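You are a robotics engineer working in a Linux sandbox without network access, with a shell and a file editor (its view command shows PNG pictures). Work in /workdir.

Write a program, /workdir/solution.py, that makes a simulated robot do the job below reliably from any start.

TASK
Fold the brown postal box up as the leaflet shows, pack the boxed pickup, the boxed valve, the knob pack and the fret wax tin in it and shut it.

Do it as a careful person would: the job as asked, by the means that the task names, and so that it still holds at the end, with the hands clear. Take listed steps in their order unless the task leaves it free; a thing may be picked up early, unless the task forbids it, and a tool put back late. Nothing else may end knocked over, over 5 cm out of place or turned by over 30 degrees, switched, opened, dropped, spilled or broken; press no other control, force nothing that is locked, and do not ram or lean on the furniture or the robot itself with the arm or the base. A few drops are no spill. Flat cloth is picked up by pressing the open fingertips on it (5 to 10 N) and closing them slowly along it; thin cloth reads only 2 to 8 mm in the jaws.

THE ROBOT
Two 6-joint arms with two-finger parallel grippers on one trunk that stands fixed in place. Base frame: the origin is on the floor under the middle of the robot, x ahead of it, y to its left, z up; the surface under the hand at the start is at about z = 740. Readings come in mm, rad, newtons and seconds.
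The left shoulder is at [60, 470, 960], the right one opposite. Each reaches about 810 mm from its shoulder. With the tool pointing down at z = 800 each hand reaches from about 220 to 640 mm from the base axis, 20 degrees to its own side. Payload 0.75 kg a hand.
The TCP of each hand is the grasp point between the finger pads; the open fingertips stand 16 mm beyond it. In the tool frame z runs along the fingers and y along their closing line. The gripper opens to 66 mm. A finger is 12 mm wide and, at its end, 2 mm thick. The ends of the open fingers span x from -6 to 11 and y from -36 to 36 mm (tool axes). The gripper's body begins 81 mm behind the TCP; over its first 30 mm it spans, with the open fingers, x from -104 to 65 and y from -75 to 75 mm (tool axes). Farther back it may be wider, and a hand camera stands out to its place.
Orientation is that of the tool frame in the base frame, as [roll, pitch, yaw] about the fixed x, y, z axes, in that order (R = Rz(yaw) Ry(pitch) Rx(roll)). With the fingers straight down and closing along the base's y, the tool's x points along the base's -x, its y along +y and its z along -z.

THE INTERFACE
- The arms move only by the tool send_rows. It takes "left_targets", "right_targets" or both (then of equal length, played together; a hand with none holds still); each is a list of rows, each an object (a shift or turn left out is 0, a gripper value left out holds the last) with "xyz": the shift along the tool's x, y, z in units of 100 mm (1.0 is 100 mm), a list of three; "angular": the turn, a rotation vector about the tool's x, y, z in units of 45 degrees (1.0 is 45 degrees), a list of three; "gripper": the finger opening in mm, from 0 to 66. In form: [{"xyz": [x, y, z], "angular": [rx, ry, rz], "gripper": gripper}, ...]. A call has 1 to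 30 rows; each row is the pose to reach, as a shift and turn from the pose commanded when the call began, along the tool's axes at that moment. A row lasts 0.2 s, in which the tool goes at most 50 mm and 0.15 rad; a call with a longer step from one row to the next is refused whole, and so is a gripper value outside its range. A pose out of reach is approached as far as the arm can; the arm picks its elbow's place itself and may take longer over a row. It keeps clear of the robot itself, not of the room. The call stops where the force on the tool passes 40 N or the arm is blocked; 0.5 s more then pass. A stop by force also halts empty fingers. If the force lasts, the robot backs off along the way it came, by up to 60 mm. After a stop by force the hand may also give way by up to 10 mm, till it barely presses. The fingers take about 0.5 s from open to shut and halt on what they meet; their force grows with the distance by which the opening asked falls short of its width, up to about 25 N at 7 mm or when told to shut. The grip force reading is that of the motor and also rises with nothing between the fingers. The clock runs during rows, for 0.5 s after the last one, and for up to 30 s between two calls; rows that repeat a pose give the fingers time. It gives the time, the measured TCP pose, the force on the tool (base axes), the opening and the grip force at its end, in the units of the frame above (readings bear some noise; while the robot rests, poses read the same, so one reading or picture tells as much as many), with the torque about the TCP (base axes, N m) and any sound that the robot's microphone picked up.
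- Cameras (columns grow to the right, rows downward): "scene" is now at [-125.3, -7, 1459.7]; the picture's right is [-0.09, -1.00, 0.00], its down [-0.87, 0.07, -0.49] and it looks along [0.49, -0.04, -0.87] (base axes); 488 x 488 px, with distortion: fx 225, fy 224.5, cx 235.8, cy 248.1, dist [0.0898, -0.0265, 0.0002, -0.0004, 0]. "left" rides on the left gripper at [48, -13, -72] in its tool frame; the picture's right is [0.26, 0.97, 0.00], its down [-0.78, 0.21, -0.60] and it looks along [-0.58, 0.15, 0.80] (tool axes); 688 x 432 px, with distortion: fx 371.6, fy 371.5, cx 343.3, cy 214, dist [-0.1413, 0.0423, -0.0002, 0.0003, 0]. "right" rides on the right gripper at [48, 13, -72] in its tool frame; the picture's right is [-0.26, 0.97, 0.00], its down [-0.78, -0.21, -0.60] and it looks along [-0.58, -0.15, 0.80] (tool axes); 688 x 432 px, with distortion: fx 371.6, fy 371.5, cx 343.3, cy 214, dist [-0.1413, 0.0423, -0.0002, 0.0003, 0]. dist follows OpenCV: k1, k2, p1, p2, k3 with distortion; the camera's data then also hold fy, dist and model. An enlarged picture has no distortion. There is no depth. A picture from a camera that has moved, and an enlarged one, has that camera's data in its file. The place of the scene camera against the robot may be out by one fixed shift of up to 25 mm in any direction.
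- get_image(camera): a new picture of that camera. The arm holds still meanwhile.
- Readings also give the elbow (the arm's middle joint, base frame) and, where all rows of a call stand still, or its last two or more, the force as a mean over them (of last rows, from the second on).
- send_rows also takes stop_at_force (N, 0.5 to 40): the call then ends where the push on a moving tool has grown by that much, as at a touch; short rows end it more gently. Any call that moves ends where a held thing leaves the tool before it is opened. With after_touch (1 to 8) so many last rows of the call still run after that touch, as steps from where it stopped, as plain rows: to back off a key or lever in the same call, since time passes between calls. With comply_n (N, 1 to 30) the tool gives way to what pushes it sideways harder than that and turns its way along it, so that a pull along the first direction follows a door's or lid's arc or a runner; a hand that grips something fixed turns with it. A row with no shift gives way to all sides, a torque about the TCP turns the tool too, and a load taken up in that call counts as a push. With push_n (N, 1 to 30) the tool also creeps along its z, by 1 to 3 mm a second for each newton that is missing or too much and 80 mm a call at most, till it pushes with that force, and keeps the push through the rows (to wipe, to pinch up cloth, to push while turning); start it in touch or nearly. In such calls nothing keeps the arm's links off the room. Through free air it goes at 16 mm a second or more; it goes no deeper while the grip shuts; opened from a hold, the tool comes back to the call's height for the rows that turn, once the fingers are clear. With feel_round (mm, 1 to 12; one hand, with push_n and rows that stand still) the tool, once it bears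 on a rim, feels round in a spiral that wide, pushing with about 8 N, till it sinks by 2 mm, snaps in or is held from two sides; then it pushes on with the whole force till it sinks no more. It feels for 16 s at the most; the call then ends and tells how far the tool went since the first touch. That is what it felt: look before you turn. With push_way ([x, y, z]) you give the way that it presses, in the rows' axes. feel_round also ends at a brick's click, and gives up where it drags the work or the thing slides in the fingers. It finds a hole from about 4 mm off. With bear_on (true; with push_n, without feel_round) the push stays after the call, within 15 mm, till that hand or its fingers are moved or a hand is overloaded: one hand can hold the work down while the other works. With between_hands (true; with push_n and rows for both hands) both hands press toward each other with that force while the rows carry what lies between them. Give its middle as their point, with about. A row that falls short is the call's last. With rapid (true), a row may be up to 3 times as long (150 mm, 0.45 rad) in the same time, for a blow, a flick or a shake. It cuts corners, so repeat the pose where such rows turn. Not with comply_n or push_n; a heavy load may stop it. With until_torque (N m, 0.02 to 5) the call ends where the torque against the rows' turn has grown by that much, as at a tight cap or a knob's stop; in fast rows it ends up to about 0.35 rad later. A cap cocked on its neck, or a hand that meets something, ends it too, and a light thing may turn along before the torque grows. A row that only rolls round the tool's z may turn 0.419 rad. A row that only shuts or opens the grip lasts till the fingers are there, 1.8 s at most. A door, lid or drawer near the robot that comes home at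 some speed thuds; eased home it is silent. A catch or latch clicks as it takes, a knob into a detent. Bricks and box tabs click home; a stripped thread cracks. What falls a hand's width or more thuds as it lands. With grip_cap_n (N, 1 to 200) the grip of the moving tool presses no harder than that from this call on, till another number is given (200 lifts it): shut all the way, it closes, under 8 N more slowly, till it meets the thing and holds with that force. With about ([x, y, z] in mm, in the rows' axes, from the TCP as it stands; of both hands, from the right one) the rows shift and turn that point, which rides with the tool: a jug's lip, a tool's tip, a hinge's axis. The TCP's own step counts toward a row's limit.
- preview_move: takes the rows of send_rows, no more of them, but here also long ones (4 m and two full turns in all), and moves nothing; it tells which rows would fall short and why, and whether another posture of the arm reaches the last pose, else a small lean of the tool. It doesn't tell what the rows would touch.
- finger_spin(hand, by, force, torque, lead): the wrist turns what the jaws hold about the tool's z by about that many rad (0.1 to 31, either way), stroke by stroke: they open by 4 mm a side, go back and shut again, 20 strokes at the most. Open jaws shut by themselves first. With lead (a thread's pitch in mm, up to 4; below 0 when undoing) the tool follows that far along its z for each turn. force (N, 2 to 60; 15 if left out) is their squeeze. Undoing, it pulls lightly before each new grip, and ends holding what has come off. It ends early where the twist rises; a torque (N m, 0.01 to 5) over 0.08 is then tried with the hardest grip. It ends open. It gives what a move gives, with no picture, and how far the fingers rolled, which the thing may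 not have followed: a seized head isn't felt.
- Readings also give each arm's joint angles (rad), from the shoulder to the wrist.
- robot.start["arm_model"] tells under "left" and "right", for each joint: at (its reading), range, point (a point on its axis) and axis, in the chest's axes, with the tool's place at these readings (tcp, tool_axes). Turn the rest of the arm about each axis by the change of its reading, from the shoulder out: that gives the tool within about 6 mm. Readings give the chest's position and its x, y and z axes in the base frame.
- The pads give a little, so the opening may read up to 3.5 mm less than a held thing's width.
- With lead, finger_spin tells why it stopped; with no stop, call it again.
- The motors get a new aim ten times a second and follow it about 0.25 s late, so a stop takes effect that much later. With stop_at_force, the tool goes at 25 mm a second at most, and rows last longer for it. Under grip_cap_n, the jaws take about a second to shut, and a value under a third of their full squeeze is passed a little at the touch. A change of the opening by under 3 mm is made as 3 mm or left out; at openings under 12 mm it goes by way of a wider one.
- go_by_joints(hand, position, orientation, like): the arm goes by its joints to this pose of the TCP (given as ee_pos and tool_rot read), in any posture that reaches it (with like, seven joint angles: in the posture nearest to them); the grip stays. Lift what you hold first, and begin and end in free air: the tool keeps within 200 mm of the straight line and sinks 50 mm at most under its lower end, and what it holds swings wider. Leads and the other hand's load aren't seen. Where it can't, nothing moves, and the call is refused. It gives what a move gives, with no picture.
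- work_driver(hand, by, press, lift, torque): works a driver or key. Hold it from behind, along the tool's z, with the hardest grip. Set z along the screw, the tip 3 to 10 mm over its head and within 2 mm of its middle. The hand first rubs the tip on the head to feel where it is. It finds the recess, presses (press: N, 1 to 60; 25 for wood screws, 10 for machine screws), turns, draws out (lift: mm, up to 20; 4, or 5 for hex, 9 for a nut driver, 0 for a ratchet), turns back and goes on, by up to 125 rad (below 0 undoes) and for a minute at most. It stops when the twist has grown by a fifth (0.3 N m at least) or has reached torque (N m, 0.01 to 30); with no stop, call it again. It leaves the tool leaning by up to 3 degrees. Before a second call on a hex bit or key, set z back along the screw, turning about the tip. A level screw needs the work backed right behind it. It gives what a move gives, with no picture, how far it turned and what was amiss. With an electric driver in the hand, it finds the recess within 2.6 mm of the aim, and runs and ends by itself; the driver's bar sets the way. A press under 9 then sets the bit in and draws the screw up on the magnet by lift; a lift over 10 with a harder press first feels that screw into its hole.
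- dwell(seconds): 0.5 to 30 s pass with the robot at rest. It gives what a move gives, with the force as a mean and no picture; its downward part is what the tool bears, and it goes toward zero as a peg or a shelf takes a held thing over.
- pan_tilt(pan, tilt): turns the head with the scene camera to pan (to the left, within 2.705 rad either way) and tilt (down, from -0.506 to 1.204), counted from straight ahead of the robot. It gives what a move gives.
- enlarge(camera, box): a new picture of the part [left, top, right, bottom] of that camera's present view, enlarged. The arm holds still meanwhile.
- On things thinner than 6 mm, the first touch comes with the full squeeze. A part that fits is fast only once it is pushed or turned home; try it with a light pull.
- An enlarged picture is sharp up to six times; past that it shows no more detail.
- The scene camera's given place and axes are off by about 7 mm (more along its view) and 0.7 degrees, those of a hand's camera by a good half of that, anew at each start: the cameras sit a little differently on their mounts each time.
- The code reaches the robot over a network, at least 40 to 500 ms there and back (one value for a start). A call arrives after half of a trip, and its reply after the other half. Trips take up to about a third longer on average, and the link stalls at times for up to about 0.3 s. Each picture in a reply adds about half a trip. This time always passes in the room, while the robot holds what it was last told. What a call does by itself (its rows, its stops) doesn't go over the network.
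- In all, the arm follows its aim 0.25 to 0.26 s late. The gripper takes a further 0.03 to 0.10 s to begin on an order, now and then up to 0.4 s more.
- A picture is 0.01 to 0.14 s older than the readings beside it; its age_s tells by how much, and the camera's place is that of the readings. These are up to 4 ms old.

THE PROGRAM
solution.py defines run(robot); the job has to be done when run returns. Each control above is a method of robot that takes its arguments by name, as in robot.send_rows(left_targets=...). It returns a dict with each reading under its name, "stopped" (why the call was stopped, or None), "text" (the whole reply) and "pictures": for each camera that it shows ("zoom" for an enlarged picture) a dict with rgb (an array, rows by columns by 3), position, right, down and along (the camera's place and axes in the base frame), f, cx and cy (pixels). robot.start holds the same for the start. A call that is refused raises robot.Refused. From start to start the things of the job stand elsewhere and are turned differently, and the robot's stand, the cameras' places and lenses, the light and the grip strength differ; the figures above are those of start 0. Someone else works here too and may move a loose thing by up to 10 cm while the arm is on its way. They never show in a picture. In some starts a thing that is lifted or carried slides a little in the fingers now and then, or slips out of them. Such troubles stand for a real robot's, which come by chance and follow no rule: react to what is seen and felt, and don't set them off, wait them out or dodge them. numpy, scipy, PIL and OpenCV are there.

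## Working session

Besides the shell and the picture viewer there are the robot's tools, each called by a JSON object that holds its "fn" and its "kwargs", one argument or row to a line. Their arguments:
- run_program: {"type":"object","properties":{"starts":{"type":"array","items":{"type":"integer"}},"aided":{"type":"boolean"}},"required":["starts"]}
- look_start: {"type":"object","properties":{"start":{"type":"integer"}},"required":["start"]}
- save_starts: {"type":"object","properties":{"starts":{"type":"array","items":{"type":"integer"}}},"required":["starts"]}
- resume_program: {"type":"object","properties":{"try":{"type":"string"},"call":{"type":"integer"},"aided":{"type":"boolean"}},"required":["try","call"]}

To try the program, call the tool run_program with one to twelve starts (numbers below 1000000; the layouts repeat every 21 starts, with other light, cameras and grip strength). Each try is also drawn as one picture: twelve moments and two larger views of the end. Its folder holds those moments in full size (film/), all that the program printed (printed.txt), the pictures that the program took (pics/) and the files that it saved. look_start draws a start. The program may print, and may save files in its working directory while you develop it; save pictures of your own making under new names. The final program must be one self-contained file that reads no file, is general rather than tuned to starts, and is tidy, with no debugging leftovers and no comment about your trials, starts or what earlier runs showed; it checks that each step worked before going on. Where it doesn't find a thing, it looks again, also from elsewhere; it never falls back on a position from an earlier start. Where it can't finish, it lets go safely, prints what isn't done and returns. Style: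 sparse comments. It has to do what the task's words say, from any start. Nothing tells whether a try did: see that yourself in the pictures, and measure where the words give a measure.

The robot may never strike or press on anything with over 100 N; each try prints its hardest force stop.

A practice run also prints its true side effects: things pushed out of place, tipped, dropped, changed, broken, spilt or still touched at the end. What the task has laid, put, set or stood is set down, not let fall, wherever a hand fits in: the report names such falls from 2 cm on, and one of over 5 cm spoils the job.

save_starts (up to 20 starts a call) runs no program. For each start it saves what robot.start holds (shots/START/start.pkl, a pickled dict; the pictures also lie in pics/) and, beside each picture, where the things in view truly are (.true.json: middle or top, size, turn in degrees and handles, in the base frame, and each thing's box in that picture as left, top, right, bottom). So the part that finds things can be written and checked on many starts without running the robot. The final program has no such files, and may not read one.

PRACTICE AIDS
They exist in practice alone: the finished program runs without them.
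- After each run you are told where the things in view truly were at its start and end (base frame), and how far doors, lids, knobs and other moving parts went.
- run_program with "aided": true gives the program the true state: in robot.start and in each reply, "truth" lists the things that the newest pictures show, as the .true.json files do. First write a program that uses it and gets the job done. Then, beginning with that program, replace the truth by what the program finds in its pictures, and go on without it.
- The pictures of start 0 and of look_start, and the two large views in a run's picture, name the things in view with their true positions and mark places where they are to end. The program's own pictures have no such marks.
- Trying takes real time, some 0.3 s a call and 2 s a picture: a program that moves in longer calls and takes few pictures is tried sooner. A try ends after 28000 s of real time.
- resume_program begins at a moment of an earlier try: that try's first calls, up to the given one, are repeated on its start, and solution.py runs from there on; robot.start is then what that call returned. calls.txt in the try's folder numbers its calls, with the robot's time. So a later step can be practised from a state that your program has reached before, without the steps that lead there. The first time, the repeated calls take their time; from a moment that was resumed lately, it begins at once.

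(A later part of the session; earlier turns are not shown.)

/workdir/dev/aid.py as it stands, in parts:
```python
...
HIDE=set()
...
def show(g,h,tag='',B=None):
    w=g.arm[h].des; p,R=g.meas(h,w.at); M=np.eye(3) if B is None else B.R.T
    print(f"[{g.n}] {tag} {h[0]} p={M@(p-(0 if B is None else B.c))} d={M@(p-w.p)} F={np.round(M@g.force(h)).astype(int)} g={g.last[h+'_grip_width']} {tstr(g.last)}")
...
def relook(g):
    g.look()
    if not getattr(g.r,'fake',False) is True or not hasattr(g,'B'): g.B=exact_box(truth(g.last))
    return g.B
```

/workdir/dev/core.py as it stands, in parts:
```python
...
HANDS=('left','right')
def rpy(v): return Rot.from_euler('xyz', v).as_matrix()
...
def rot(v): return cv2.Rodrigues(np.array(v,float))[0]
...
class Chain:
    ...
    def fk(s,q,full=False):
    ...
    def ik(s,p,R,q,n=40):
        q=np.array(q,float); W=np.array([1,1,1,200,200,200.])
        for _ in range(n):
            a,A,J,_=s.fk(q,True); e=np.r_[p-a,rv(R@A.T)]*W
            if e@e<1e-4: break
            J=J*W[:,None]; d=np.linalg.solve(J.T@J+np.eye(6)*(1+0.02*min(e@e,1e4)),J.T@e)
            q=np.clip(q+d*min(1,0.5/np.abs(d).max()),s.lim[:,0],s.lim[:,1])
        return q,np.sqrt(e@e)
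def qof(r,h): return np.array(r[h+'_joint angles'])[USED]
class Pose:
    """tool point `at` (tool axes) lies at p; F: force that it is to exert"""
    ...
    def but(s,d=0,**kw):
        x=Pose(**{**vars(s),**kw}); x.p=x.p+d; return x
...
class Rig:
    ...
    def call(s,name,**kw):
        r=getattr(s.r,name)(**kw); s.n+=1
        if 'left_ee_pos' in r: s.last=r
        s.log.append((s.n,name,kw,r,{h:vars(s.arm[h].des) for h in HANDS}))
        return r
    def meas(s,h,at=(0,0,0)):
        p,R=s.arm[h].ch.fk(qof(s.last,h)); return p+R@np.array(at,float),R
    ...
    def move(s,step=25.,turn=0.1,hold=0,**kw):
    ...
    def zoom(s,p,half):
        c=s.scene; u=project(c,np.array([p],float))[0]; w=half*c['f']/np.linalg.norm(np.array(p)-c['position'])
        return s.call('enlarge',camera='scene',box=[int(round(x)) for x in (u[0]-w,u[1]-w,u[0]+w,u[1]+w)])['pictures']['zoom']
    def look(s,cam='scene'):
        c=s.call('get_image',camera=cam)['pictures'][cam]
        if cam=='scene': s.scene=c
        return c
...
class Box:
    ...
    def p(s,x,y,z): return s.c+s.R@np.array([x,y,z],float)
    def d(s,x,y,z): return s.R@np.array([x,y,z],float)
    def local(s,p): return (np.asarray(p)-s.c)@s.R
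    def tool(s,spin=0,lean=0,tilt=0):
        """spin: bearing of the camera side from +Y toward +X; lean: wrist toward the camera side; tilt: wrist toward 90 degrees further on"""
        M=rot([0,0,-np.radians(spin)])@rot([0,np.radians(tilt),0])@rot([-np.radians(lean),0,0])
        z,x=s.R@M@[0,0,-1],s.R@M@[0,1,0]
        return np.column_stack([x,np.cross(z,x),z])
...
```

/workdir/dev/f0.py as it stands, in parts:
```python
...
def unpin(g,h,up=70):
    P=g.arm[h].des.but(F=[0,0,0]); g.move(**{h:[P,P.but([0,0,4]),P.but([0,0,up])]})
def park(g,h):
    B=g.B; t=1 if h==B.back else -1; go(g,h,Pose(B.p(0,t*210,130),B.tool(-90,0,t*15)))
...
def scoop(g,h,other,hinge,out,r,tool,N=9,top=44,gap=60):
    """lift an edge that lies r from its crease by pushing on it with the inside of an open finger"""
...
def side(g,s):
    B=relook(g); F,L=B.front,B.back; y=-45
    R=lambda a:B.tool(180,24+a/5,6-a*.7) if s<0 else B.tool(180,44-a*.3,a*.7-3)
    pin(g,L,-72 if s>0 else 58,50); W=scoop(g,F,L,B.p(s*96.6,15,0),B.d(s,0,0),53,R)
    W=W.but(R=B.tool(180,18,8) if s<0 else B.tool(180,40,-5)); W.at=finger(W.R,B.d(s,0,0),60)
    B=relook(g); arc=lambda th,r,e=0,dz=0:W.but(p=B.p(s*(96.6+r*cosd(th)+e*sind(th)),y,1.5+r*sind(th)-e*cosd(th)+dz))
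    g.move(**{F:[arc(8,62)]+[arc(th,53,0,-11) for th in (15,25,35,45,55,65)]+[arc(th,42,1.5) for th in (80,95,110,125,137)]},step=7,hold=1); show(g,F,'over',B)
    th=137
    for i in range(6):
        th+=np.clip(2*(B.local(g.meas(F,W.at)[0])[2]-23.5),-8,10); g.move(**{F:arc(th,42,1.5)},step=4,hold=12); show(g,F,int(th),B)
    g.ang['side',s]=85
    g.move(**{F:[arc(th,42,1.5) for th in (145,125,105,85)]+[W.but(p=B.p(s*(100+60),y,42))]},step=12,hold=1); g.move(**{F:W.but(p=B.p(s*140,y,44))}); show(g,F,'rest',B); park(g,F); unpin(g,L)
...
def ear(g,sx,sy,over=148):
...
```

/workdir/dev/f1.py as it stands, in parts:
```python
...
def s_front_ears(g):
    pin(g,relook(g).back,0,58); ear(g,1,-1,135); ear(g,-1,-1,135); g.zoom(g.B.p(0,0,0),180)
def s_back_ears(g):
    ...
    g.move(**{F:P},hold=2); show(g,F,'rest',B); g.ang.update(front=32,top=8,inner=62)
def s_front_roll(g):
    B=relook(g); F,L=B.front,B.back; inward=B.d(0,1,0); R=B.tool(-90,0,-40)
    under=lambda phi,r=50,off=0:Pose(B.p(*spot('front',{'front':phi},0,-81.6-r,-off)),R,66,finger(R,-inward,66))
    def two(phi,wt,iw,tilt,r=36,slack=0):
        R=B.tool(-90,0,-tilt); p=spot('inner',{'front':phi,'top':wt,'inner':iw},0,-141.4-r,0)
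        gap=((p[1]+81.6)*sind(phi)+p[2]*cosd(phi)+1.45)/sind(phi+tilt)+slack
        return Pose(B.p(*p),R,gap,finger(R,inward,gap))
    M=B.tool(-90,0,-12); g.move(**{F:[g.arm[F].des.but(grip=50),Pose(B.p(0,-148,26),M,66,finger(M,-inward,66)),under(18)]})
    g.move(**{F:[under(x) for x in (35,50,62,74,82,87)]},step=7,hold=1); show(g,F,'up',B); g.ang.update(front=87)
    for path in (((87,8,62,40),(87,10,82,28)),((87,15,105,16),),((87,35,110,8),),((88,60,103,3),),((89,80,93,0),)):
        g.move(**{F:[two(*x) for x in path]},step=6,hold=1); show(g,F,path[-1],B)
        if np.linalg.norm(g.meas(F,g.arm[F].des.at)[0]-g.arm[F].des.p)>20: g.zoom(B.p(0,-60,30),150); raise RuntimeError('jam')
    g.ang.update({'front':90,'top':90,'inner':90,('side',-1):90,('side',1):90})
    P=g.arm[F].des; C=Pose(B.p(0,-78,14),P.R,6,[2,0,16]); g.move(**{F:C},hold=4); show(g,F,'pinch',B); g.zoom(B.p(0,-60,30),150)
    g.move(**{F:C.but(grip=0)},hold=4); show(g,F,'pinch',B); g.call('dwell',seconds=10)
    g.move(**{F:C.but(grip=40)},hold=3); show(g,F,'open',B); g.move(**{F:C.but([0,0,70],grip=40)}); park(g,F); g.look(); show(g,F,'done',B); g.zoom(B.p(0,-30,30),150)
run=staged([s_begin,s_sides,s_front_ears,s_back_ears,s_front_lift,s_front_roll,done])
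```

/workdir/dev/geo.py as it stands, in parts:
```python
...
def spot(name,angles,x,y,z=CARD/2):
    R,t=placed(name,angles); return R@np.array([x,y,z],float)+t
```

```bash
cd /workdir/dev; grep -n "r=\|rest\|nudge" ../runs/028_start0/printed.txt | head -14 | cut -c1-170
python3 - <<'E'
s=open('f0.py').read()
s=s.replace("[2]-23.5)","[2]-22.3)")
open('f0.py','w').write(s)
s=open('f1.py').read()
s=s.replace("ear(g,1,-1,135); ear(g,-1,-1,135);","ear(g,1,-1,152); ear(g,-1,-1,152);")
s=s.replace("((87,35,110,8),),((88,60,103,3),),((89,80,93,0),)):","((87,22,122,8),),((88,36,126,3),),((89,55,118,0),)):")
a=s.index("    P=g.arm[F].des; C=Pose"); b=s.index("    g.move(**{F:C.but(grip=40)}")
s=s[:a]+'''def s_front_seat(g):
    B=relook(g); F=B.front
    P=g.arm[F].des; C=Pose(B.p(0,-78,22),P.R,4,[2,0,16]); g.move(**{F:C},hold=4); show(g,F,'pinch',B); g.zoom(B.p(0,-60,30),150)
    for z in (16,10,4): C=C.but(p=B.p(0,-78,z)); g.move(**{F:C},step=3,hold=2); show(g,F,z,B)
    g.call('dwell',seconds=5); C=C.but(p=B.p(0,-78,14))
'''+s[b:]
s=s.replace("s_front_roll,done","s_front_roll,s_front_seat,done")
open('f1.py','w').write(s)
E
./b.sh core.py geo.py aid.py cals.py RES.py f0.py f1.py; python3 fake.py 0 | tail -4
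```

```text
3:[21] r=52.0 a=40 r p=[134.9   6.5  33.7] d=[ 1.4 -8.5 -3.1] F=[19  2  0] g=62.0 box=419,-41,741,-1,0 Rs=38
11:[33] rest r p=[140.  -45.1  40.8] d=[-0.  -0.1 -3.2] F=[11  5 -5] g=60.1 box=416,-43,741,-2,0 Ls=1 Rs=79 Rfe=-7 Rbe=-7
13:[44] r=53.0 a=36 r p=[-137.2   14.9   31. ] d=[-4.8 -0.1 -5.9] F=[-19  -8   7] g=62.8 box=416,-43,741,-2,0 Ls=37 Rs=79 Rfe=-7 Rbe=-7
21:[56] rest r p=[-140.5  -44.9   43.3] d=[-0.5  0.1 -0.7] F=[-4 -6  1] g=60.1 box=425,-42,741,-1,0 Ls=72 Rs=79 Lfe=-13 Lbe=-13 Rbe=-7
26:[73] rest r p=[ 57.2 -95.7  22.3] d=[-0.4 -1.1 -2.7] F=[ 8  4 -6] g=65.5 box=425,-42,741,-1,0 Ls=72 Rs=80 Rfe=81 Lbe=-13 Rbe=-7
30:[84] rest r p=[-58.5 -94.9  23.9] d=[-0.9 -0.3 -1. ] F=[ 4  4 -5] g=65.5 box=425,-43,741,-1,0 Ls=80 Rs=80 Lfe=82 Lbe=-13 Rbe=-7
35:[105] rest l p=[-58.1  94.8  22.4] d=[-0.4  0.2 -2.6] F=[ 6 -7 -5] g=65.5 box=426,-42,741,-1,0 Ls=80 Rs=80 Lfe=82 Rfe=81 Lbe=88
39:[116] rest l p=[56.1 94.6 20.5] d=[-1.5  0.  -4.5] F=[12 -7 -4] g=65.9 box=426,-41,741,0,0 Ls=80 Rs=79 Lfe=82 Rfe=81 Rbe=88
40:[120] nudge l p=[98.4 31.9 36.3] d=[ 0.4  1.9 -5.7] F=[13 -9 -4] g=60.1 box=426,-41,741,0,0 Ls=80 Rs=90 Lfe=82 Rfe=81 Lbe=88 Rbe=88
41:[121] nudged l p=[111.4  29.6  73.1] d=[-0.6 -0.4 -3.9] F=[ 4 -4 -4] g=60.1 box=426,-41,741,0,0 Ls=80 Rs=86 Lfe=82 Rfe=81 Lbe=88 Rbe=88
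42:[124] nudge l p=[-98.4  29.9  40.1] d=[-0.4 -0.1 -1.9] F=[-7  7  2] g=60.1 box=426,-41,741,0,0 Ls=89 Rs=86 Lfe=82 Rfe=81 Lbe=88 Rbe=88
43:[125] nudged l p=[-113.1   30.6   74.6] d=[-1.1  0.6 -2.4] F=[ 0 -1 -4] g=60.1 box=426,-41,741,0,0 Ls=88 Rs=86 Lfe=82 Rfe=81 Lbe=88 Rbe=88
47:[140] r=55.0 a=48 r p=[   1.7 -172.9   40.8] d=[ 1.7 -2.8 -2.9] F=[ -4 -15   6] g=63.2 box=426,-42,741,0,0 Ls=88 Rs=86 Lfe=82 Rfe=81 wt=20 iw=29
55:[153] rest r p=[   0.8 -124.4   59. ] d=[ 0.8 -0.4 -1.8] F=[ 3  4 -4] g=30.0 box=427,-43,741,0,0 Ls=84 Rs=82 Lfe=82 Rfe=81 fw=32 wt=8 iw=61
  #164 s_front_seat r.fing-front:-1 r.fing-top:1 r.fing-inner:-1
  #165 s_front_seat r.fing-front:-1 r.fing-top:1 r.fing-inner:-1
  #166 s_front_seat r.fing-front:-1 r.fing-top:2 r.fing-inner:-1
== stage 7 done call 173
```

{"fn": "resume_program", "kwargs": {
  "try": "021_start0",
  "call": 12,
  "aided": true
}}

```text
start 0: the program ran to its end; ended at 466 s after 162 calls; force stops 0; side effects: spares box is still touched; picture: runs/029_start0/film.png
truly, at the start (base frame, mm): brown postal box middle [436.0, -85.0, 741.0], turned 2.0 degrees; boxed pickup middle [492.0, -532.0, 752.0], turned 61.0 degrees; brown postal box inside top [436.0, -83.0, 743.0], turned 2.0 degrees; boxed valve middle [292.0, -380.0, 753.0], turned 47.0 degrees; knob pack middle [282.0, 264.0, 751.0], turned 91.0 degrees; fret wax tin middle [428.0, 317.0, 750.0], turned -113.0 degrees; brown postal box left lid wing middle [316.0, 125.0, 741.0], turned to 0.0 degrees (shut 90.0, open 0.0); brown postal box left back ear middle [309.0, 18.0, 741.0], turned to 0.0 degrees (shut 90.0, open 0.0); brown postal box lid middle [428.0, 126.0, 741.0], turned to 0.0 degrees (shut 90.0, open 0.0); brown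 postal box back wall middle [432.0, 23.0, 741.0], turned to -0.0 degrees (shut 90.0, open 0.0); brown postal box inner wall middle [443.0, -252.0, 741.0], turned to -0.0 degrees (shut 90.0, open 0.0); brown postal box wall top middle [442.0, -223.0, 741.0], turned to -0.0 degrees (shut 90.0, open 0.0); brown postal box lid flap middle [424.0, 225.0, 741.0], turned to 0.0 degrees (shut 90.0, open 0.0); brown postal box left side middle [313.0, -90.0, 741.0], turned to 0.0 degrees (shut 90.0, open 0.0); brown postal box front wall middle [440.0, -193.0, 741.0], turned to -0.0 degrees (shut 90.0, open 0.0); brown postal box right lid wing middle [540.0, 134.0, 741.0], turned to 0.0 degrees (shut 90.0, open 0.0)
truly, at the end (base frame, mm): brown postal box middle [427.0, -42.0, 741.0], turned -1.0 degrees; boxed pickup middle [492.0, -532.0, 752.0], turned 61.0 degrees; brown postal box inside top [427.0, -41.0, 743.0], turned -1.0 degrees; boxed valve middle [292.0, -380.0, 753.0], turned 47.0 degrees; knob pack middle [282.0, 264.0, 751.0], turned 91.0 degrees; fret wax tin middle [428.0, 319.0, 750.0], turned -113.0 degrees; brown postal box back wall middle [428.0, 66.0, 742.0], turned to 0.2 degrees (shut 90.0, open 0.0); brown postal box left back ear middle [360.0, 38.0, 769.0], turned to 87.3 degrees (shut 90.0, open 0.0); brown postal box right back ear middle [497.0, 36.0, 770.0], turned to 87.9 degrees (shut 90.0, open 0.0); brown postal box right side middle [525.0, -44.0, 768.0], turned to 86.5 degrees (shut 90.0, open 0.0); brown postal box left side middle [330.0, -41.0, 768.0], turned to 88.7 degrees (shut 90.0, open 0.0); brown postal box wall top middle [425.0, -157.0, 787.0], turned to 34.1 degrees (shut 90.0, open 0.0); brown postal box inner wall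 middle [426.0, -133.0, 800.0], turned to 72.7 degrees (shut 90.0, open 0.0); brown postal box lid middle [430.0, 169.0, 742.0], turned to -0.2 degrees (shut 90.0, open 0.0); brown postal box front wall middle [425.0, -140.0, 763.0], turned to 52.1 degrees (shut 90.0, open 0.0); brown postal box left front ear middle [358.0, -120.0, 769.0], turned to 89.4 degrees (shut 90.0, open 0.0)
truly, parts that move: brown postal box left lid wing turns from 90 (shut) to 0 (open) degrees: 0 at the start, 0 to 0.2 on the way, 0.1 at the end; brown postal box left back ear turns from 90 (shut) to 0 (open) degrees: 0 at the start, -32.8 to 153.8 on the way, 87.3 at the end; brown postal box lid turns from 90 (shut) to 0 (open) degrees: 0 at the start, -0.2 to 0 on the way, -0.2 at the end; brown postal box back wall turns from 90 (shut) to 0 (open) degrees: -0 at the start, -0 to 0.2 on the way, 0.2 at the end; brown postal box inner wall turns from 90 (shut) to 0 (open) degrees: -0 at the start, -0 to 126.6 on the way, 72.7 at the end; brown postal box wall top turns from 90 (shut) to 0 (open) degrees: -0 at the start, -0 to 60.6 on the way, 34.1 at the end; brown postal box lid flap turns from 90 (shut) to 0 (open) degrees: 0 at the start, 0 to 0.1 on the way, 0 at the end; brown postal box left side turns from 90 (shut) to 0 (open) degrees: 0 at the start, 0 to 148 on the way, 88.7 at the end
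r p=[  0.9 -75.3  84.3] d=[ 0.9 -1.6 -2.8] F=[ 9 11  0] g=2.0 box=426,-42,741,-1,0 Ls=88 Rs=86 Lfe=90 Rfe=89 fw=83 wt=14 iw=18
[148] (35, 95) r p=[   0.7 -107.7   63.2] d=[ 0.7 -0.6  2.3] F=[ -6 -10   5] g=2.0 box=426,-42,741,-1,0 Ls=88 Rs=86 Lfe=89 Rfe=89 fw=42 wt=23 iw=63
[149] (8, 127) r p=[   0.5 -118.1   38.3] d=[ 0.5 -2.5  2.4] F=[ -9 -14   7] g=2.0 box=426,-42,741,-1,0 Ls=88 Rs=86 Lfe=89 Rfe=89 fw=16 wt=23 iw=98
[152] back r p=[   0.7 -125.    57.9] d=[ 0.7 -0.9 -2.8] F=[8 7 0] g=2.0 box=426,-42,741,-1,0 Ls=88 Rs=86 Lfe=89 Rfe=89 fw=31 wt=11 iw=63
[153] rest r p=[  -0.1 -125.2   57.8] d=[-0.1 -1.1 -3. ] F=[ 4  4 -3] g=30.0 box=426,-42,741,-1,0 Ls=88 Rs=86 Lfe=89 Rfe=89 fw=31 wt=10 iw=59
== stage 5 s_front_roll call 153
[156] up r p=[  0.6 -88.1  49.8] d=[ 0.6 -2.4 -1.6] F=[-6 -7  3] g=65.9 box=427,-42,741,-1,0 Ls=88 Rs=86 Lfe=89 Rfe=89 fw=82 wt=10 iw=59
[157] (87, 10, 82, 28) r p=[  1.6 -48.5  63.3] d=[ 1.6 -0.9  0.1] F=[-4 -5  3] g=42.1 box=427,-42,741,-1,0 Ls=88 Rs=86 Lfe=90 Rfe=89 fw=85 wt=14 iw=80
[158] (87, 15, 105, 16) r p=[  1.6 -48.7  48.4] d=[1.6 1.4 2.4] F=[-6 -6  4] g=36.3 box=427,-42,741,-1,0 Ls=88 Rs=86 Lfe=90 Rfe=90 fw=89 wt=17 iw=99
[159] (87, 22, 122, 8) r p=[  2.5 -56.1  37.8] d=[2.5 2.2 4.1] F=[-5 -7  6] g=26.9 box=427,-42,741,-1,0 Ls=88 Rs=86 Lfe=90 Rfe=90 fw=89 wt=19 iw=120
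[160] (88, 36, 126, 3) r p=[  2.1 -61.9  34.3] d=[2.1 4.  7.7] F=[-5 -4  9] g=19.9 box=427,-42,741,-1,0 Ls=88 Rs=87 Lfe=90 Rfe=90 fw=90 wt=25 iw=127
[161] (89, 55, 118, 0) r p=[  2.3 -66.9  32.3] d=[2.3 3.5 9.4] F=[-7 -6 10] g=16.4 box=427,-42,741,-1,0 Ls=88 Rs=87 Lfe=90 Rfe=90 fw=90 wt=32 iw=127
== stage 6 s_front_seat call 161
[163] pinch r p=[  2.4 -76.1  29.2] d=[2.4 1.9 7.2] F=[-1 -1 12] g=9.8 box=427,-42,741,-1,0 Ls=89 Rs=87 Lfe=90 Rfe=90 fw=90 wt=50 iw=124
[165] 16 r p=[  2.8 -77.3  26.9] d=[ 2.8  0.7 10.9] F=[-5 -6 17] g=8.6 box=427,-42,741,-1,0 Ls=89 Rs=88 Lfe=90 Rfe=90 fw=90 wt=59 iw=120
[166] 10 r p=[  3.6 -76.5  22.5] d=[ 3.6  1.5 12.5] F=[-4 -4 18] g=8.6 box=427,-42,741,-1,0 Ls=89 Rs=88 Lfe=90 Rfe=90 fw=90 wt=60 iw=120
[167] 4 r p=[  4.4 -77.   16.5] d=[ 4.4  1.  12.5] F=[-5 -4 19] g=8.6 box=427,-42,741,-1,0 Ls=89 Rs=88 Lfe=90 Rfe=90 fw=90 wt=60 iw=119
[169] open r p=[  0.4 -78.9  13. ] d=[ 0.4 -0.9 -1. ] F=[ 5  6 -4] g=41.0 box=427,-42,741,-1,0 Ls=89 Rs=88 Lfe=90 Rfe=90 fw=89 wt=49 iw=113
[173] done r p=[   0.4 -210.6  127.5] d=[ 0.4 -0.6 -2.5] F=[ 7  3 -2] g=40.6 box=427,-42,741,-1,0 Ls=89 Rs=86 Lfe=89 fw=52 wt=34 iw=73
== stage 7 done call 174
```

```bash
cd /workdir/dev
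python3 - <<'E'
s=open('f1.py').read()
s=s.replace("p=spot('inner',{'front':phi,'top':wt,'inner':iw},0,-141.4-r,0)","p=spot('inner',{'front':phi,'top':wt,'inner':iw},55,-141.4-r,0)")
s=s.replace("g.move(**{F:[under(x) for x in (35,50,62,74,82,87)]}","g.move(**{F:[under(x).but(B.d(x*55/87,0,0)) for x in (35,50,62,74,82,87)]}")
a=s.index("def s_front_seat"); b=s.index("run=staged")
s=s[:a]+'''def s_front_seat(g):
    B=relook(g); F,L=B.front,B.back
    C=Pose(B.p(55,-78,16),g.arm[F].des.R,6,[2,0,16]); g.move(**{F:C},hold=4); show(g,F,'pinch',B)
    y=B.local(g.meas(F,C.at)[0])[1]; unpin(g,L,80); P=Pose(B.p(-55,y+3,58),B.tool(0,28,-12),0,[2,0,16])
    g.move(**{L:[P.but(B.d(0,50,40)),P.but([0,0,20])]}); g.move(**{L:P.but([0,0,3])},step=5,hold=1); show(g,L,'over',B)
    for f in (5,12,20,28): g.move(**{L:P.but([0,0,-2],F=[0,0,-f])},step=3,hold=2); show(g,L,f,B)
    g.zoom(B.p(0,-60,30),150); g.move(**{L:[P,P.but([0,0,30])]}); show(g,L,'off',B)
    g.move(**{F:C.but(grip=40)},hold=3); show(g,F,'open',B); park(g,L); g.move(**{F:C.but([0,0,70],grip=40)}); park(g,F); g.look(); show(g,F,'done',B); g.zoom(B.p(0,-30,30),150)
'''+s[b:]
s=s.replace("def s_front_roll(g):","def s_front_roll(g):\n    HIDE.update(('Lbe','Rbe'))")
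open('f1.py','w').write(s)
E
python3 res.py 029_start0 5; ./b.sh core.py geo.py aid.py cals.py RES.py f0.py f1.py; python3 fake.py 0 | tail -18
```

```text
call 153
  #156 s_front_roll r.fing-front:0 r.fing-top:3 r.fing-inner:-1
  #157 s_front_roll r.fing-front:0 r.fing-inner:-1 r.fing-ear1-1:4
  #158 s_front_roll r.fing-front:0 r.fing-inner:-1 r.fing-ear1-1:3
  #159 s_front_roll r.fing-front:-0 r.fing-top:2 r.fing-inner:-1 r.fing-ear1-1:3
  #160 s_front_roll r.fing-front:-0 r.fing-top:1 r.fing-inner:-0 r.fing-ear1-1:2
== stage 6 s_front_seat call 160
  #162 s_front_seat r.fing-front:-1 r.fing-top:2 r.fing-inner:-1 r.fing-ear1-1:-0
  #163 unpin r.fing-front:-1 r.fing-top:2 r.fing-inner:-1 r.fing-ear1-1:-0
  #164 s_front_seat r.fing-front:-1 r.fing-top:2 r.fing-inner:-1 r.fing-ear1-1:-0 HANDS l.d405-r.body:17 HANDS l.rail-r.body:23
  #165 s_front_seat HANDS l.rail-r.body:23 r.fing-front:-1 r.fing-top:2 r.fing-inner:-1 r.fing-ear1-1:-0 l.fing-top:4 l.fing-inner:4
  #166 s_front_seat HANDS l.rail-r.body:23 l.fing-front:3 l.fing-top:-0 l.fing-inner:-0 l.fing-ear-1-1:3 r.fing-front:-1 r.fing-top:2 r.fing-inner:-1 r.fing-ear1-1:-0
  #167 s_front_seat HANDS l.rail-r.body:23 l.fing-front:3 l.fing-top:-0 l.fing-inner:-0 l.fing-ear-1-1:3 r.fing-front:-1 r.fing-top:2 r.fing-inner:-1 r.fing-ear1-1:-0
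  #168 s_front_seat HANDS l.rail-r.body:23 l.fing-front:3 l.fing-top:-0 l.fing-inner:-0 l.fing-ear-1-1:3 r.fing-front:-1 r.fing-top:2 r.fing-inner:-1 r.fing-ear1-1:-0
  #169 s_front_seat HANDS l.rail-r.body:23 l.fing-front:3 l.fing-top:-0 l.fing-inner:-0 l.fing-ear-1-1:3 r.fing-front:-1 r.fing-top:2 r.fing-inner:-1 r.fing-ear1-1:-0
  #171 s_front_seat HANDS l.rail-r.body:23 l.fing-front:3 l.fing-top:0 l.fing-inner:0 l.fing-ear-1-1:3 r.fing-front:-1 r.fing-top:2 r.fing-inner:-1 r.fing-ear1-1:-0
  #172 s_front_seat HANDS l.rail-r.body:23
  #173 park HANDS l.rail-r.body:19 HANDS l.d405-r.body:20
== stage 7 done call 179
```

{"fn": "resume_program", "kwargs": {
  "try": "029_start0",
  "call": 153,
  "aided": true
}}

```text
start 0: the program ran to its end; ended at 482 s after 28 calls; force stops 0; side effects: none; picture: runs/030_start0/film.png
truly, at the start (base frame, mm): brown postal box middle [436.0, -85.0, 741.0], turned 2.0 degrees; boxed pickup middle [492.0, -532.0, 752.0], turned 61.0 degrees; brown postal box inside top [436.0, -83.0, 743.0], turned 2.0 degrees; boxed valve middle [292.0, -380.0, 753.0], turned 47.0 degrees; knob pack middle [282.0, 264.0, 751.0], turned 91.0 degrees; fret wax tin middle [428.0, 317.0, 750.0], turned -113.0 degrees; brown postal box left lid wing middle [316.0, 125.0, 741.0], turned to 0.0 degrees (shut 90.0, open 0.0); brown postal box left back ear middle [309.0, 18.0, 741.0], turned to 0.0 degrees (shut 90.0, open 0.0); brown postal box lid middle [428.0, 126.0, 741.0], turned to 0.0 degrees (shut 90.0, open 0.0); brown postal box back wall middle [432.0, 23.0, 741.0], turned to -0.0 degrees (shut 90.0, open 0.0); brown postal box inner wall middle [443.0, -252.0, 741.0], turned to -0.0 degrees (shut 90.0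, open 0.0); brown postal box wall top middle [442.0, -223.0, 741.0], turned to -0.0 degrees (shut 90.0, open 0.0); brown postal box lid flap middle [424.0, 225.0, 741.0], turned to 0.0 degrees (shut 90.0, open 0.0); brown postal box left side middle [313.0, -90.0, 741.0], turned to 0.0 degrees (shut 90.0, open 0.0); brown postal box front wall middle [440.0, -193.0, 741.0], turned to -0.0 degrees (shut 90.0, open 0.0); brown postal box right lid wing middle [540.0, 134.0, 741.0], turned to 0.0 degrees (shut 90.0, open 0.0)
truly, at the end (base frame, mm): brown postal box middle [428.0, -43.0, 741.0], turned 0.0 degrees; boxed pickup middle [492.0, -532.0, 752.0], turned 61.0 degrees; brown postal box inside top [428.0, -41.0, 743.0], turned 0.0 degrees; boxed valve middle [292.0, -380.0, 753.0], turned 47.0 degrees; knob pack middle [282.0, 264.0, 751.0], turned 91.0 degrees; fret wax tin middle [428.0, 319.0, 750.0], turned -113.0 degrees; brown postal box wall top middle [427.0, -157.0, 787.0], turned to 39.8 degrees (shut 90.0, open 0.0); brown postal box lid middle [429.0, 169.0, 742.0], turned to -0.0 degrees (shut 90.0, open 0.0); brown postal box inner wall middle [427.0, -131.0, 797.0], turned to 72.9 degrees (shut 90.0, open 0.0); brown postal box front wall middle [427.0, -141.0, 763.0], turned to 52.1 degrees (shut 90.0, open 0.0); brown postal box lid flap middle [429.0, 267.0, 742.0], turned to 0.0 degrees (shut 90.0, open 0.0); brown postal box back wall middle [428.0, 66.0, 742.0], turned to 0.0 degrees (shut 90.0, open 0.0); brown postal box left lid wing middle [316.0, 173.0, 742.0], turned to 0.1 degrees (shut 90.0, open 0.0); brown postal box right lid wing middle [541.0, 172.0, 742.0], turned to 0.0 degrees (shut 90.0, open 0.0); brown postal box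 left front ear middle [359.0, -121.0, 769.0], turned to 89.0 degrees (shut 90.0, open 0.0); brown postal box left back ear middle [360.0, 38.0, 769.0], turned to 87.0 degrees (shut 90.0, open 0.0)
truly, parts that move: brown postal box left lid wing turns from 90 (shut) to 0 (open) degrees: 0 at the start, 0 to 0.2 on the way, 0.1 at the end; brown postal box left back ear turns from 90 (shut) to 0 (open) degrees: 0 at the start, -32.8 to 153.8 on the way, 87 at the end; brown postal box lid turns from 90 (shut) to 0 (open) degrees: 0 at the start, -0.2 to 0.1 on the way, -0 at the end; brown postal box back wall turns from 90 (shut) to 0 (open) degrees: -0 at the start, -0.9 to 0.2 on the way, 0 at the end; brown postal box inner wall turns from 90 (shut) to 0 (open) degrees: -0 at the start, -0 to 127.8 on the way, 72.9 at the end; brown postal box wall top turns from 90 (shut) to 0 (open) degrees: -0 at the start, -0 to 72.5 on the way, 39.8 at the end; brown postal box lid flap turns from 90 (shut) to 0 (open) degrees: 0 at the start, 0 to 0.1 on the way, 0 at the end; brown postal box left side turns from 90 (shut) to 0 (open) degrees: 0 at the start, 0 to 148 on the way, 88.3 at the end
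== stage 5 s_front_roll call 154
[157] up r p=[ 54.1 -88.5  47.4] d=[-0.9 -2.8 -3.9] F=[-9 -6  2] g=65.9 box=427,-42,741,-1,0 Ls=88 Rs=86 Lfe=89 Rfe=89 fw=80 wt=10 iw=59
[158] (87, 10, 82, 28) r p=[ 56.2 -47.6  63.8] d=[ 1.2 -0.   0.6] F=[-6 -5  3] g=41.7 box=427,-42,741,-1,0 Ls=88 Rs=86 Lfe=89 Rfe=89 fw=85 wt=14 iw=80
[159] (87, 15, 105, 16) r p=[ 56.4 -48.8  48.5] d=[1.4 1.3 2.5] F=[-6 -6  4] g=36.7 box=427,-42,741,-1,0 Ls=88 Rs=86 Lfe=89 Rfe=89 fw=86 wt=18 iw=100
[160] (87, 22, 122, 8) r p=[ 57.3 -56.2  37.6] d=[2.3 2.1 3.9] F=[-6 -5  4] g=28.1 box=427,-42,741,0,0 Ls=88 Rs=86 Lfe=90 Rfe=90 fw=89 wt=19 iw=120
[161] (88, 36, 126, 3) r p=[ 57.  -61.1  34.9] d=[2.  4.8 8.2] F=[-7 -5  7] g=19.9 box=427,-42,741,-1,0 Ls=88 Rs=87 Lfe=90 Rfe=90 fw=90 wt=23 iw=128
[162] (89, 55, 118, 0) r p=[ 56.6 -65.9  32.5] d=[1.6 4.5 9.5] F=[-7 -6 11] g=16.4 box=427,-42,741,-1,0 Ls=88 Rs=87 Lfe=90 Rfe=90 fw=90 wt=31 iw=127
== stage 6 s_front_seat call 162
[164] pinch r p=[ 58.2 -75.2  29.1] d=[ 3.2  2.8 13.1] F=[-10  -9  17] g=9.8 box=428,-41,741,0,0 Ls=89 Rs=88 Rfe=90 fw=90 wt=53 iw=122
[167] over l p=[-56.1 -71.7  56.8] d=[-1.1  0.5 -4.2] F=[ 2 -1  3] g=0.0 box=429,-41,741,0,0 Ls=89 Rs=88 Rfe=90 fw=90 wt=60 iw=119
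[168] 5 l p=[-56.4 -72.6  56.8] d=[-1.4 -0.4  0.8] F=[ 2 -2 12] g=0.0 box=429,-41,742,0,1 Ls=89 Rs=88 Rfe=90 fw=90 wt=61 iw=119 bw=-1
[169] 12 l p=[-55.9 -71.3  55.2] d=[-0.9  0.9 -0.8] F=[ 6 -6 18] g=0.0 box=429,-41,742,0,0 Ls=89 Rs=88 Rfe=90 fw=90 wt=68 iw=112
[170] 20 l p=[-63.5 -51.   13.6] d=[ -8.5  21.2 -42.4] F=[ 7 -6  4] g=0.0 box=429,-41,741,0,0 Ls=88 Rs=88 Rfe=90 fw=90 wt=72 iw=108
[171] 28 l p=[-63.2 -44.2   5.8] d=[ -8.2  28.1 -50.2] F=[ 6 -2  9] g=0.0 box=429,-41,741,0,0 Ls=88 Rs=88 Rfe=90 fw=90 wt=72 iw=108
[173] off l p=[-54.3 -70.4  81.3] d=[ 0.7  1.8 -6.7] F=[ 1  0 -4] g=0.0 box=428,-41,742,1,0 Ls=88 Rs=88 Lfe=90 Rfe=90 fw=90 wt=71 iw=109
[174] open r p=[ 59.7 -74.8  25.9] d=[4.7 3.2 9.9] F=[-3  0  0] g=39.8 box=429,-42,741,0,0 Ls=88 Rs=88 Lfe=89 Rfe=89 fw=88 wt=54 iw=97
[180] done r p=[  -0.  -210.7  128.1] d=[-0.  -0.7 -1.9] F=[ 7  4 -3] g=39.8 box=428,-43,741,0,0 Lfe=89 fw=52 wt=40 iw=73
== stage 7 done call 181
```

```bash
cd /workdir/dev; python3 - <<'E'
s=open('f1.py').read()
a=s.index("    y=B.local(g.meas(F,C.at)"); b=s.index("    g.zoom(B.p(0,-60,30),150); g.move(**{L:[P,P.but([0,0,30])]})")
s=s[:a]+'''    unpin(g,L,70); R=B.tool(-90,0,68); P=Pose(B.p(-42,-75,58),R,0,[2,-9*np.sign(R[2,1]),1])
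    g.move(**{L:[P.but(B.d(0,70,45)),P.but([0,0,20])]}); g.move(**{L:P.but([0,0,5])},step=5,hold=1); show(g,L,'over',B)
    for f in (5,12,18,25): g.move(**{L:P.but([0,0,-2],F=[0,0,-f])},step=3,hold=2); show(g,L,f,B)
'''+s[b:]
s=s.replace("C=Pose(B.p(55,-78,16),","C=Pose(B.p(55,-78,24),")
s=s.replace("park(g,L); g.move(**{F:C.but([0,0,70]","g.move(**{L:P.but(B.d(0,80,60))}); park(g,L); g.move(**{F:C.but([0,0,70]")
open('f1.py','w').write(s)
E
./b.sh core.py geo.py aid.py cals.py RES.py f0.py f1.py; python3 fake.py 0 | tail -12 | sed 's/r.fing[^ ]*//g'
```

```text
== stage 6 s_front_seat call 160
  #162 s_front_seat    
  #163 unpin    
  #164 s_front_seat     l.rail-ear-11:10 HANDS l.d405-r.rail:4 HANDS l.fing-r.cam:11
  #165 s_front_seat HANDS l.d405-r.rail:3 HANDS l.fing-r.cam:11    
  #166 s_front_seat HANDS l.d405-r.rail:3 HANDS l.fing-r.cam:11     l.fing-front:1 l.fing-top:0 l.fing-inner:0
  #167 s_front_seat HANDS l.d405-r.rail:3 HANDS l.fing-r.cam:12 l.fing-front:1 l.fing-top:0 l.fing-inner:0    
  #168 s_front_seat HANDS l.d405-r.rail:3 HANDS l.fing-r.cam:12 l.fing-front:1 l.fing-top:0 l.fing-inner:0    
  #169 s_front_seat HANDS l.d405-r.rail:3 HANDS l.fing-r.cam:12 l.fing-front:1 l.fing-top:0 l.fing-inner:0    
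  #171 s_front_seat HANDS l.d405-r.rail:3 HANDS l.fing-r.cam:11 l.fing-front:1 l.fing-top:1 l.fing-inner:1    
  #172 s_front_seat HANDS l.d405-r.rail:3 HANDS l.fing-r.cam:11
== stage 7 done call 180
```

```bash
cd /workdir/dev; python3 - <<'E'
s=open('f1.py').read()
s=s.replace("C=Pose(B.p(55,-78,24),g.arm[F].des.R,","C=Pose(B.p(60,-78,24),B.tool(-90,-9,0),").replace("B.p(-42,-75,58)","B.p(-47,-75,58)")
s=s.replace("R=B.tool(-90,0,-tilt); p=spot('inner',{'front':phi,'top':wt,'inner':iw},55,","R=B.tool(-90,-9,-tilt); p=spot('inner',{'front':phi,'top':wt,'inner':iw},60,")
s=s.replace("P.but(B.d(0,70,45))","P.but(B.d(0,55,50))")
open('f1.py','w').write(s)
E
./b.sh core.py geo.py aid.py cals.py RES.py f0.py f1.py; python3 fake.py 0 | tail -18 | sed 's/[lr].fing-[^ ]*//g'
```

```text
  #156 s_front_roll   
  #157 s_front_roll  
  #158 s_front_roll   
  #159 s_front_roll    
  #160 s_front_roll    
== stage 6 s_front_seat call 160
  #162 s_front_seat    
  #163 unpin    
  #164 s_front_seat     HANDS l.d405-r.rail:3
  #165 s_front_seat HANDS l.d405-r.rail:3    
  #166 s_front_seat HANDS l.d405-r.rail:3        
  #167 s_front_seat HANDS l.d405-r.rail:3        
  #168 s_front_seat HANDS l.d405-r.rail:3        
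  #169 s_front_seat HANDS l.d405-r.rail:3        
  #171 s_front_seat HANDS l.d405-r.rail:3        
  #172 s_front_seat HANDS l.d405-r.rail:3
  #177 park r.JUMP 0.27
== stage 7 done call 180
```

```bash
cd /workdir/dev; sed -i 's/B.tool(-90,-9,0),/B.tool(-90,-9,-6),/; s/\[2,-9\*np.sign(R\[2,1\]),1\]/[2,-6.6*np.sign(R[2,1]),6]/; s/((88,36,126,3),),((89,55,118,0),)/((88,36,126,6),),((89,55,118,6),)/' f1.py
./b.sh core.py geo.py aid.py cals.py RES.py f0.py f1.py; python3 fake.py 0 | tail -12 | sed 's/[lr].fing-[^ ]*//g'
```

```text
== stage 6 s_front_seat call 160
  #162 s_front_seat    
  #163 unpin    
  #164 s_front_seat     HANDS l.d405-r.rail:20 l.rail-ear-11:9
  #165 s_front_seat HANDS l.d405-r.rail:19 l.rail-ear-11:5    
  #166 s_front_seat HANDS l.d405-r.rail:19 l.rail-ear-11:5        
  #167 s_front_seat HANDS l.d405-r.rail:21 l.rail-ear-11:5        
  #168 s_front_seat HANDS l.d405-r.rail:21 l.rail-ear-11:5        
  #169 s_front_seat HANDS l.d405-r.rail:21 l.rail-ear-11:5        
  #171 s_front_seat HANDS l.d405-r.rail:20 l.rail-ear-11:5        
  #172 s_front_seat HANDS l.d405-r.rail:21
== stage 7 done call 180
```

{"fn": "resume_program", "kwargs": {
  "try": "029_start0",
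  "call": 153,
  "aided": true
}}

```text
start 0: the program ran to its end; ended at 446 s after 8 calls; force stops 0; side effects: spares box is still touched; spares box front is still touched; spares box inner is still touched; picture: runs/031_start0/film.png
truly, at the start (base frame, mm): brown postal box middle [436.0, -85.0, 741.0], turned 2.0 degrees; boxed pickup middle [492.0, -532.0, 752.0], turned 61.0 degrees; brown postal box inside top [436.0, -83.0, 743.0], turned 2.0 degrees; boxed valve middle [292.0, -380.0, 753.0], turned 47.0 degrees; knob pack middle [282.0, 264.0, 751.0], turned 91.0 degrees; fret wax tin middle [428.0, 317.0, 750.0], turned -113.0 degrees; brown postal box left lid wing middle [316.0, 125.0, 741.0], turned to 0.0 degrees (shut 90.0, open 0.0); brown postal box left back ear middle [309.0, 18.0, 741.0], turned to 0.0 degrees (shut 90.0, open 0.0); brown postal box lid middle [428.0, 126.0, 741.0], turned to 0.0 degrees (shut 90.0, open 0.0); brown postal box back wall middle [432.0, 23.0, 741.0], turned to -0.0 degrees (shut 90.0, open 0.0); brown postal box inner wall middle [443.0, -252.0, 741.0], turned to -0.0 degrees (shut 90.0, open 0.0); brown postal box wall top middle [442.0, -223.0, 741.0], turned to -0.0 degrees (shut 90.0, open 0.0); brown postal box lid flap middle [424.0, 225.0, 741.0], turned to 0.0 degrees (shut 90.0, open 0.0); brown postal box left side middle [313.0, -90.0, 741.0], turned to 0.0 degrees (shut 90.0, open 0.0); brown postal box front wall middle [440.0, -193.0, 741.0], turned to -0.0 degrees (shut 90.0, open 0.0); brown postal box right lid wing middle [540.0, 134.0, 741.0], turned to 0.0 degrees (shut 90.0, open 0.0)
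truly, at the end (base frame, mm): brown postal box middle [427.0, -42.0, 741.0], turned -1.0 degrees; boxed pickup middle [492.0, -532.0, 752.0], turned 61.0 degrees; brown postal box inside top [427.0, -40.0, 743.0], turned -1.0 degrees; boxed valve middle [292.0, -380.0, 753.0], turned 47.0 degrees; knob pack middle [282.0, 264.0, 751.0], turned 91.0 degrees; fret wax tin middle [428.0, 319.0, 750.0], turned -113.0 degrees; brown postal box right front ear middle [495.0, -121.0, 769.0], turned to 89.5 degrees (shut 90.0, open 0.0); brown postal box back wall middle [428.0, 66.0, 742.0], turned to 0.1 degrees (shut 90.0, open 0.0); brown postal box wall top middle [427.0, -123.0, 798.0], turned to 23.3 degrees (shut 90.0, open 0.0); brown postal box inner wall middle [427.0, -107.0, 779.0], turned to 123.7 degrees (shut 90.0, open 0.0); brown postal box front wall middle [427.0, -124.0, 768.0], turned to 89.4 degrees (shut 90.0, open 0.0); brown postal box right back ear middle [497.0, 37.0, 769.0], turned to 87.9 degrees (shut 90.0, open 0.0); brown postal box left back ear middle [360.0, 38.0, 769.0], turned to 87.3 degrees (shut 90.0, open 0.0); brown postal box right side middle [525.0, -43.0, 768.0], turned to 87.3 degrees (shut 90.0, open 0.0); brown postal box left side middle [330.0, -41.0, 768.0], turned to 88.4 degrees (shut 90.0, open 0.0); brown postal box lid middle [429.0, 169.0, 742.0], turned to -0.1 degrees (shut 90.0, open 0.0)
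truly, parts that move: brown postal box left lid wing turns from 90 (shut) to 0 (open) degrees: 0 at the start, 0 to 0 on the way, 0 at the end; brown postal box left back ear turns from 90 (shut) to 0 (open) degrees: 0 at the start, 0 to 87.4 on the way, 87.3 at the end; brown postal box lid turns from 90 (shut) to 0 (open) degrees: 0 at the start, -0.1 to 0 on the way, -0.1 at the end; brown postal box back wall turns from 90 (shut) to 0 (open) degrees: -0 at the start, -0 to 0.2 on the way, 0.1 at the end; brown postal box inner wall turns from 90 (shut) to 0 (open) degrees: -0 at the start, -0 to 128.4 on the way, 123.7 at the end; brown postal box wall top turns from 90 (shut) to 0 (open) degrees: -0 at the start, -0 to 30.8 on the way, 23.3 at the end; brown postal box lid flap turns from 90 (shut) to 0 (open) degrees: 0 at the start, 0 to 0 on the way, 0 at the end; brown postal box left side turns from 90 (shut) to 0 (open) degrees: 0 at the start, 0 to 88.4 on the way, 88.4 at the end
== stage 5 s_front_roll call 154
[157] up r p=[ 53.8 -88.3  47.8] d=[-1.2 -2.7 -3.5] F=[-9 -6  2] g=65.9 box=427,-42,741,-1,0 Ls=88 Rs=86 Lfe=89 Rfe=89 fw=81 wt=10 iw=59
[158] (87, 10, 82, 28) r p=[ 61.8 -48.6  63.3] d=[ 1.8 -1.1  0.1] F=[-7 -6  3] g=42.1 box=427,-42,741,-1,0 Ls=88 Rs=86 Lfe=89 Rfe=89 fw=83 wt=14 iw=82
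[159] (87, 15, 105, 16) r p=[ 62.3 -50.   47.4] d=[2.3 0.2 1.4] F=[-7 -6  4] g=36.3 box=427,-42,741,-1,0 Ls=88 Rs=86 Lfe=89 Rfe=89 fw=86 wt=18 iw=101
[160] (87, 22, 122, 8) r p=[ 61.6 -55.3  37.7] d=[1.6 3.  4. ] F=[-7 -6  4] g=26.9 box=427,-42,741,-1,0 Ls=88 Rs=87 Lfe=90 Rfe=89 fw=88 wt=19 iw=118
NOTE 161 ['stopped in row 3 (right hand): the held thing left the tool; the commanded pose is now the measured one']
ERR STOP stopped in row 3 (right hand): the held thing left the tool; the commanded pose is now the measured one
```

```bash
cd /workdir/dev; cat > a13.py <<'E'
exec(open('core.py').read())
import sys
D={h:[] for h in HANDS}
for run,st in (('029_start0',1),('028_start0',1),('021_start0',0),('030_start0',5)):
    L=pickle.load(open(f'../runs/{run}/log.pkl','rb')); S=pickle.load(open(f'../runs/{run}/snaps.pkl','rb'))[st]; start=pickle.load(open('../shots/0/start.pkl','rb'))
    ch={h:Chain(start['arm_model'][h]) for h in HANDS}; cmd={h:tuple(map(np.array,S[h]['cmd'])) for h in HANDS}; ok={h:st>0 for h in HANDS}
    for n,name,kw,r,d in L:
        if name=='go_by_joints': cmd[kw['hand']]=(np.array(kw['position']),rpy(kw['orientation'])); ok[kw['hand']]=True
        for h in HANDS:
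            if name=='send_rows' and h+'_targets' in kw:
                w=kw[h+'_targets'][-1]; p,R=cmd[h]; cmd[h]=(p+R@np.array(w['xyz'])*100,R@rot(np.array(w['angular'])*np.pi/4))
                if not ok[h]: continue
                q=qof(r,h); qc,e=ch[h].ik(*cmd[h],q); p,R,J,pts=ch[h].fk(q,True)
                tau=J.T@np.r_[r[h+'_ft_force'],np.array(r[h+'_torque'])*1000]/1000
                ax=J[3:].T; lev=lambda j,c: np.cross(c-pts[j],[0,0,-1])@ax[j]/1000
                D[h].append((qc-q,tau,[[lev(j,pts[2]),lev(j,pts[4]),lev(j,p)] for j in range(6)],J))
for h in HANDS:
    dq=np.array([d[0] for d in D[h]]); T=np.array([d[1] for d in D[h]]); G=np.array([d[2] for d in D[h]]); res=np.zeros_like(dq)
    for j in range(6):
        cols={0:[],1:[0,1,2],2:[1,2],3:[2],4:[2],5:[]}[j]
        A=np.c_[T[:,j],G[:,j][:,cols],np.ones(len(T))]; x=np.linalg.lstsq(A,dq[:,j],rcond=None)[0]; res[:,j]=dq[:,j]-A@x
        print(h,j,len(T),'kp %.0f'%(-1/x[0]),np.round(x[1:],4).tolist(),'sd %.4f -> %.4f'%(dq[:,j].std(),res[:,j].std()))
    print('pos rms',np.sqrt(np.mean([(d[3][:3]@r)**2 for d,r in zip(D[h],res)],0)))
E
python3 a13.py
```

```text
left 0 151 kp 237 [0.0] sd 0.0068 -> 0.0040
left 1 151 kp 222 [0.3565, -0.1775, -0.0194, -0.0123] sd 0.0281 -> 0.0162
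left 2 151 kp 329 [-0.0131, -0.0293, 0.0055] sd 0.0095 -> 0.0044
left 3 151 kp 80 [-0.0082, 0.0015] sd 0.0092 -> 0.0062
left 4 151 kp 492 [0.0498, -0.0019] sd 0.0085 -> 0.0075
left 5 151 kp -109 [-0.0013] sd 0.0069 -> 0.0069
pos rms [3.9 1.7 9.2]
right 0 237 kp 190 [0.0012] sd 0.0103 -> 0.0041
right 1 237 kp 173 [0.1003, -0.0904, 0.0009, -0.0003] sd 0.0215 -> 0.0166
right 2 237 kp 322 [-0.0264, -0.0194, 0.0053] sd 0.0082 -> 0.0039
right 3 237 kp 108 [-0.0548, -0.0014] sd 0.0073 -> 0.0063
right 4 237 kp 449 [-0.0241, 0.0004] sd 0.0075 -> 0.0065
right 5 237 kp 64 [0.0015] sd 0.0068 -> 0.0067
pos rms [3.2 2.2 8.6]
```

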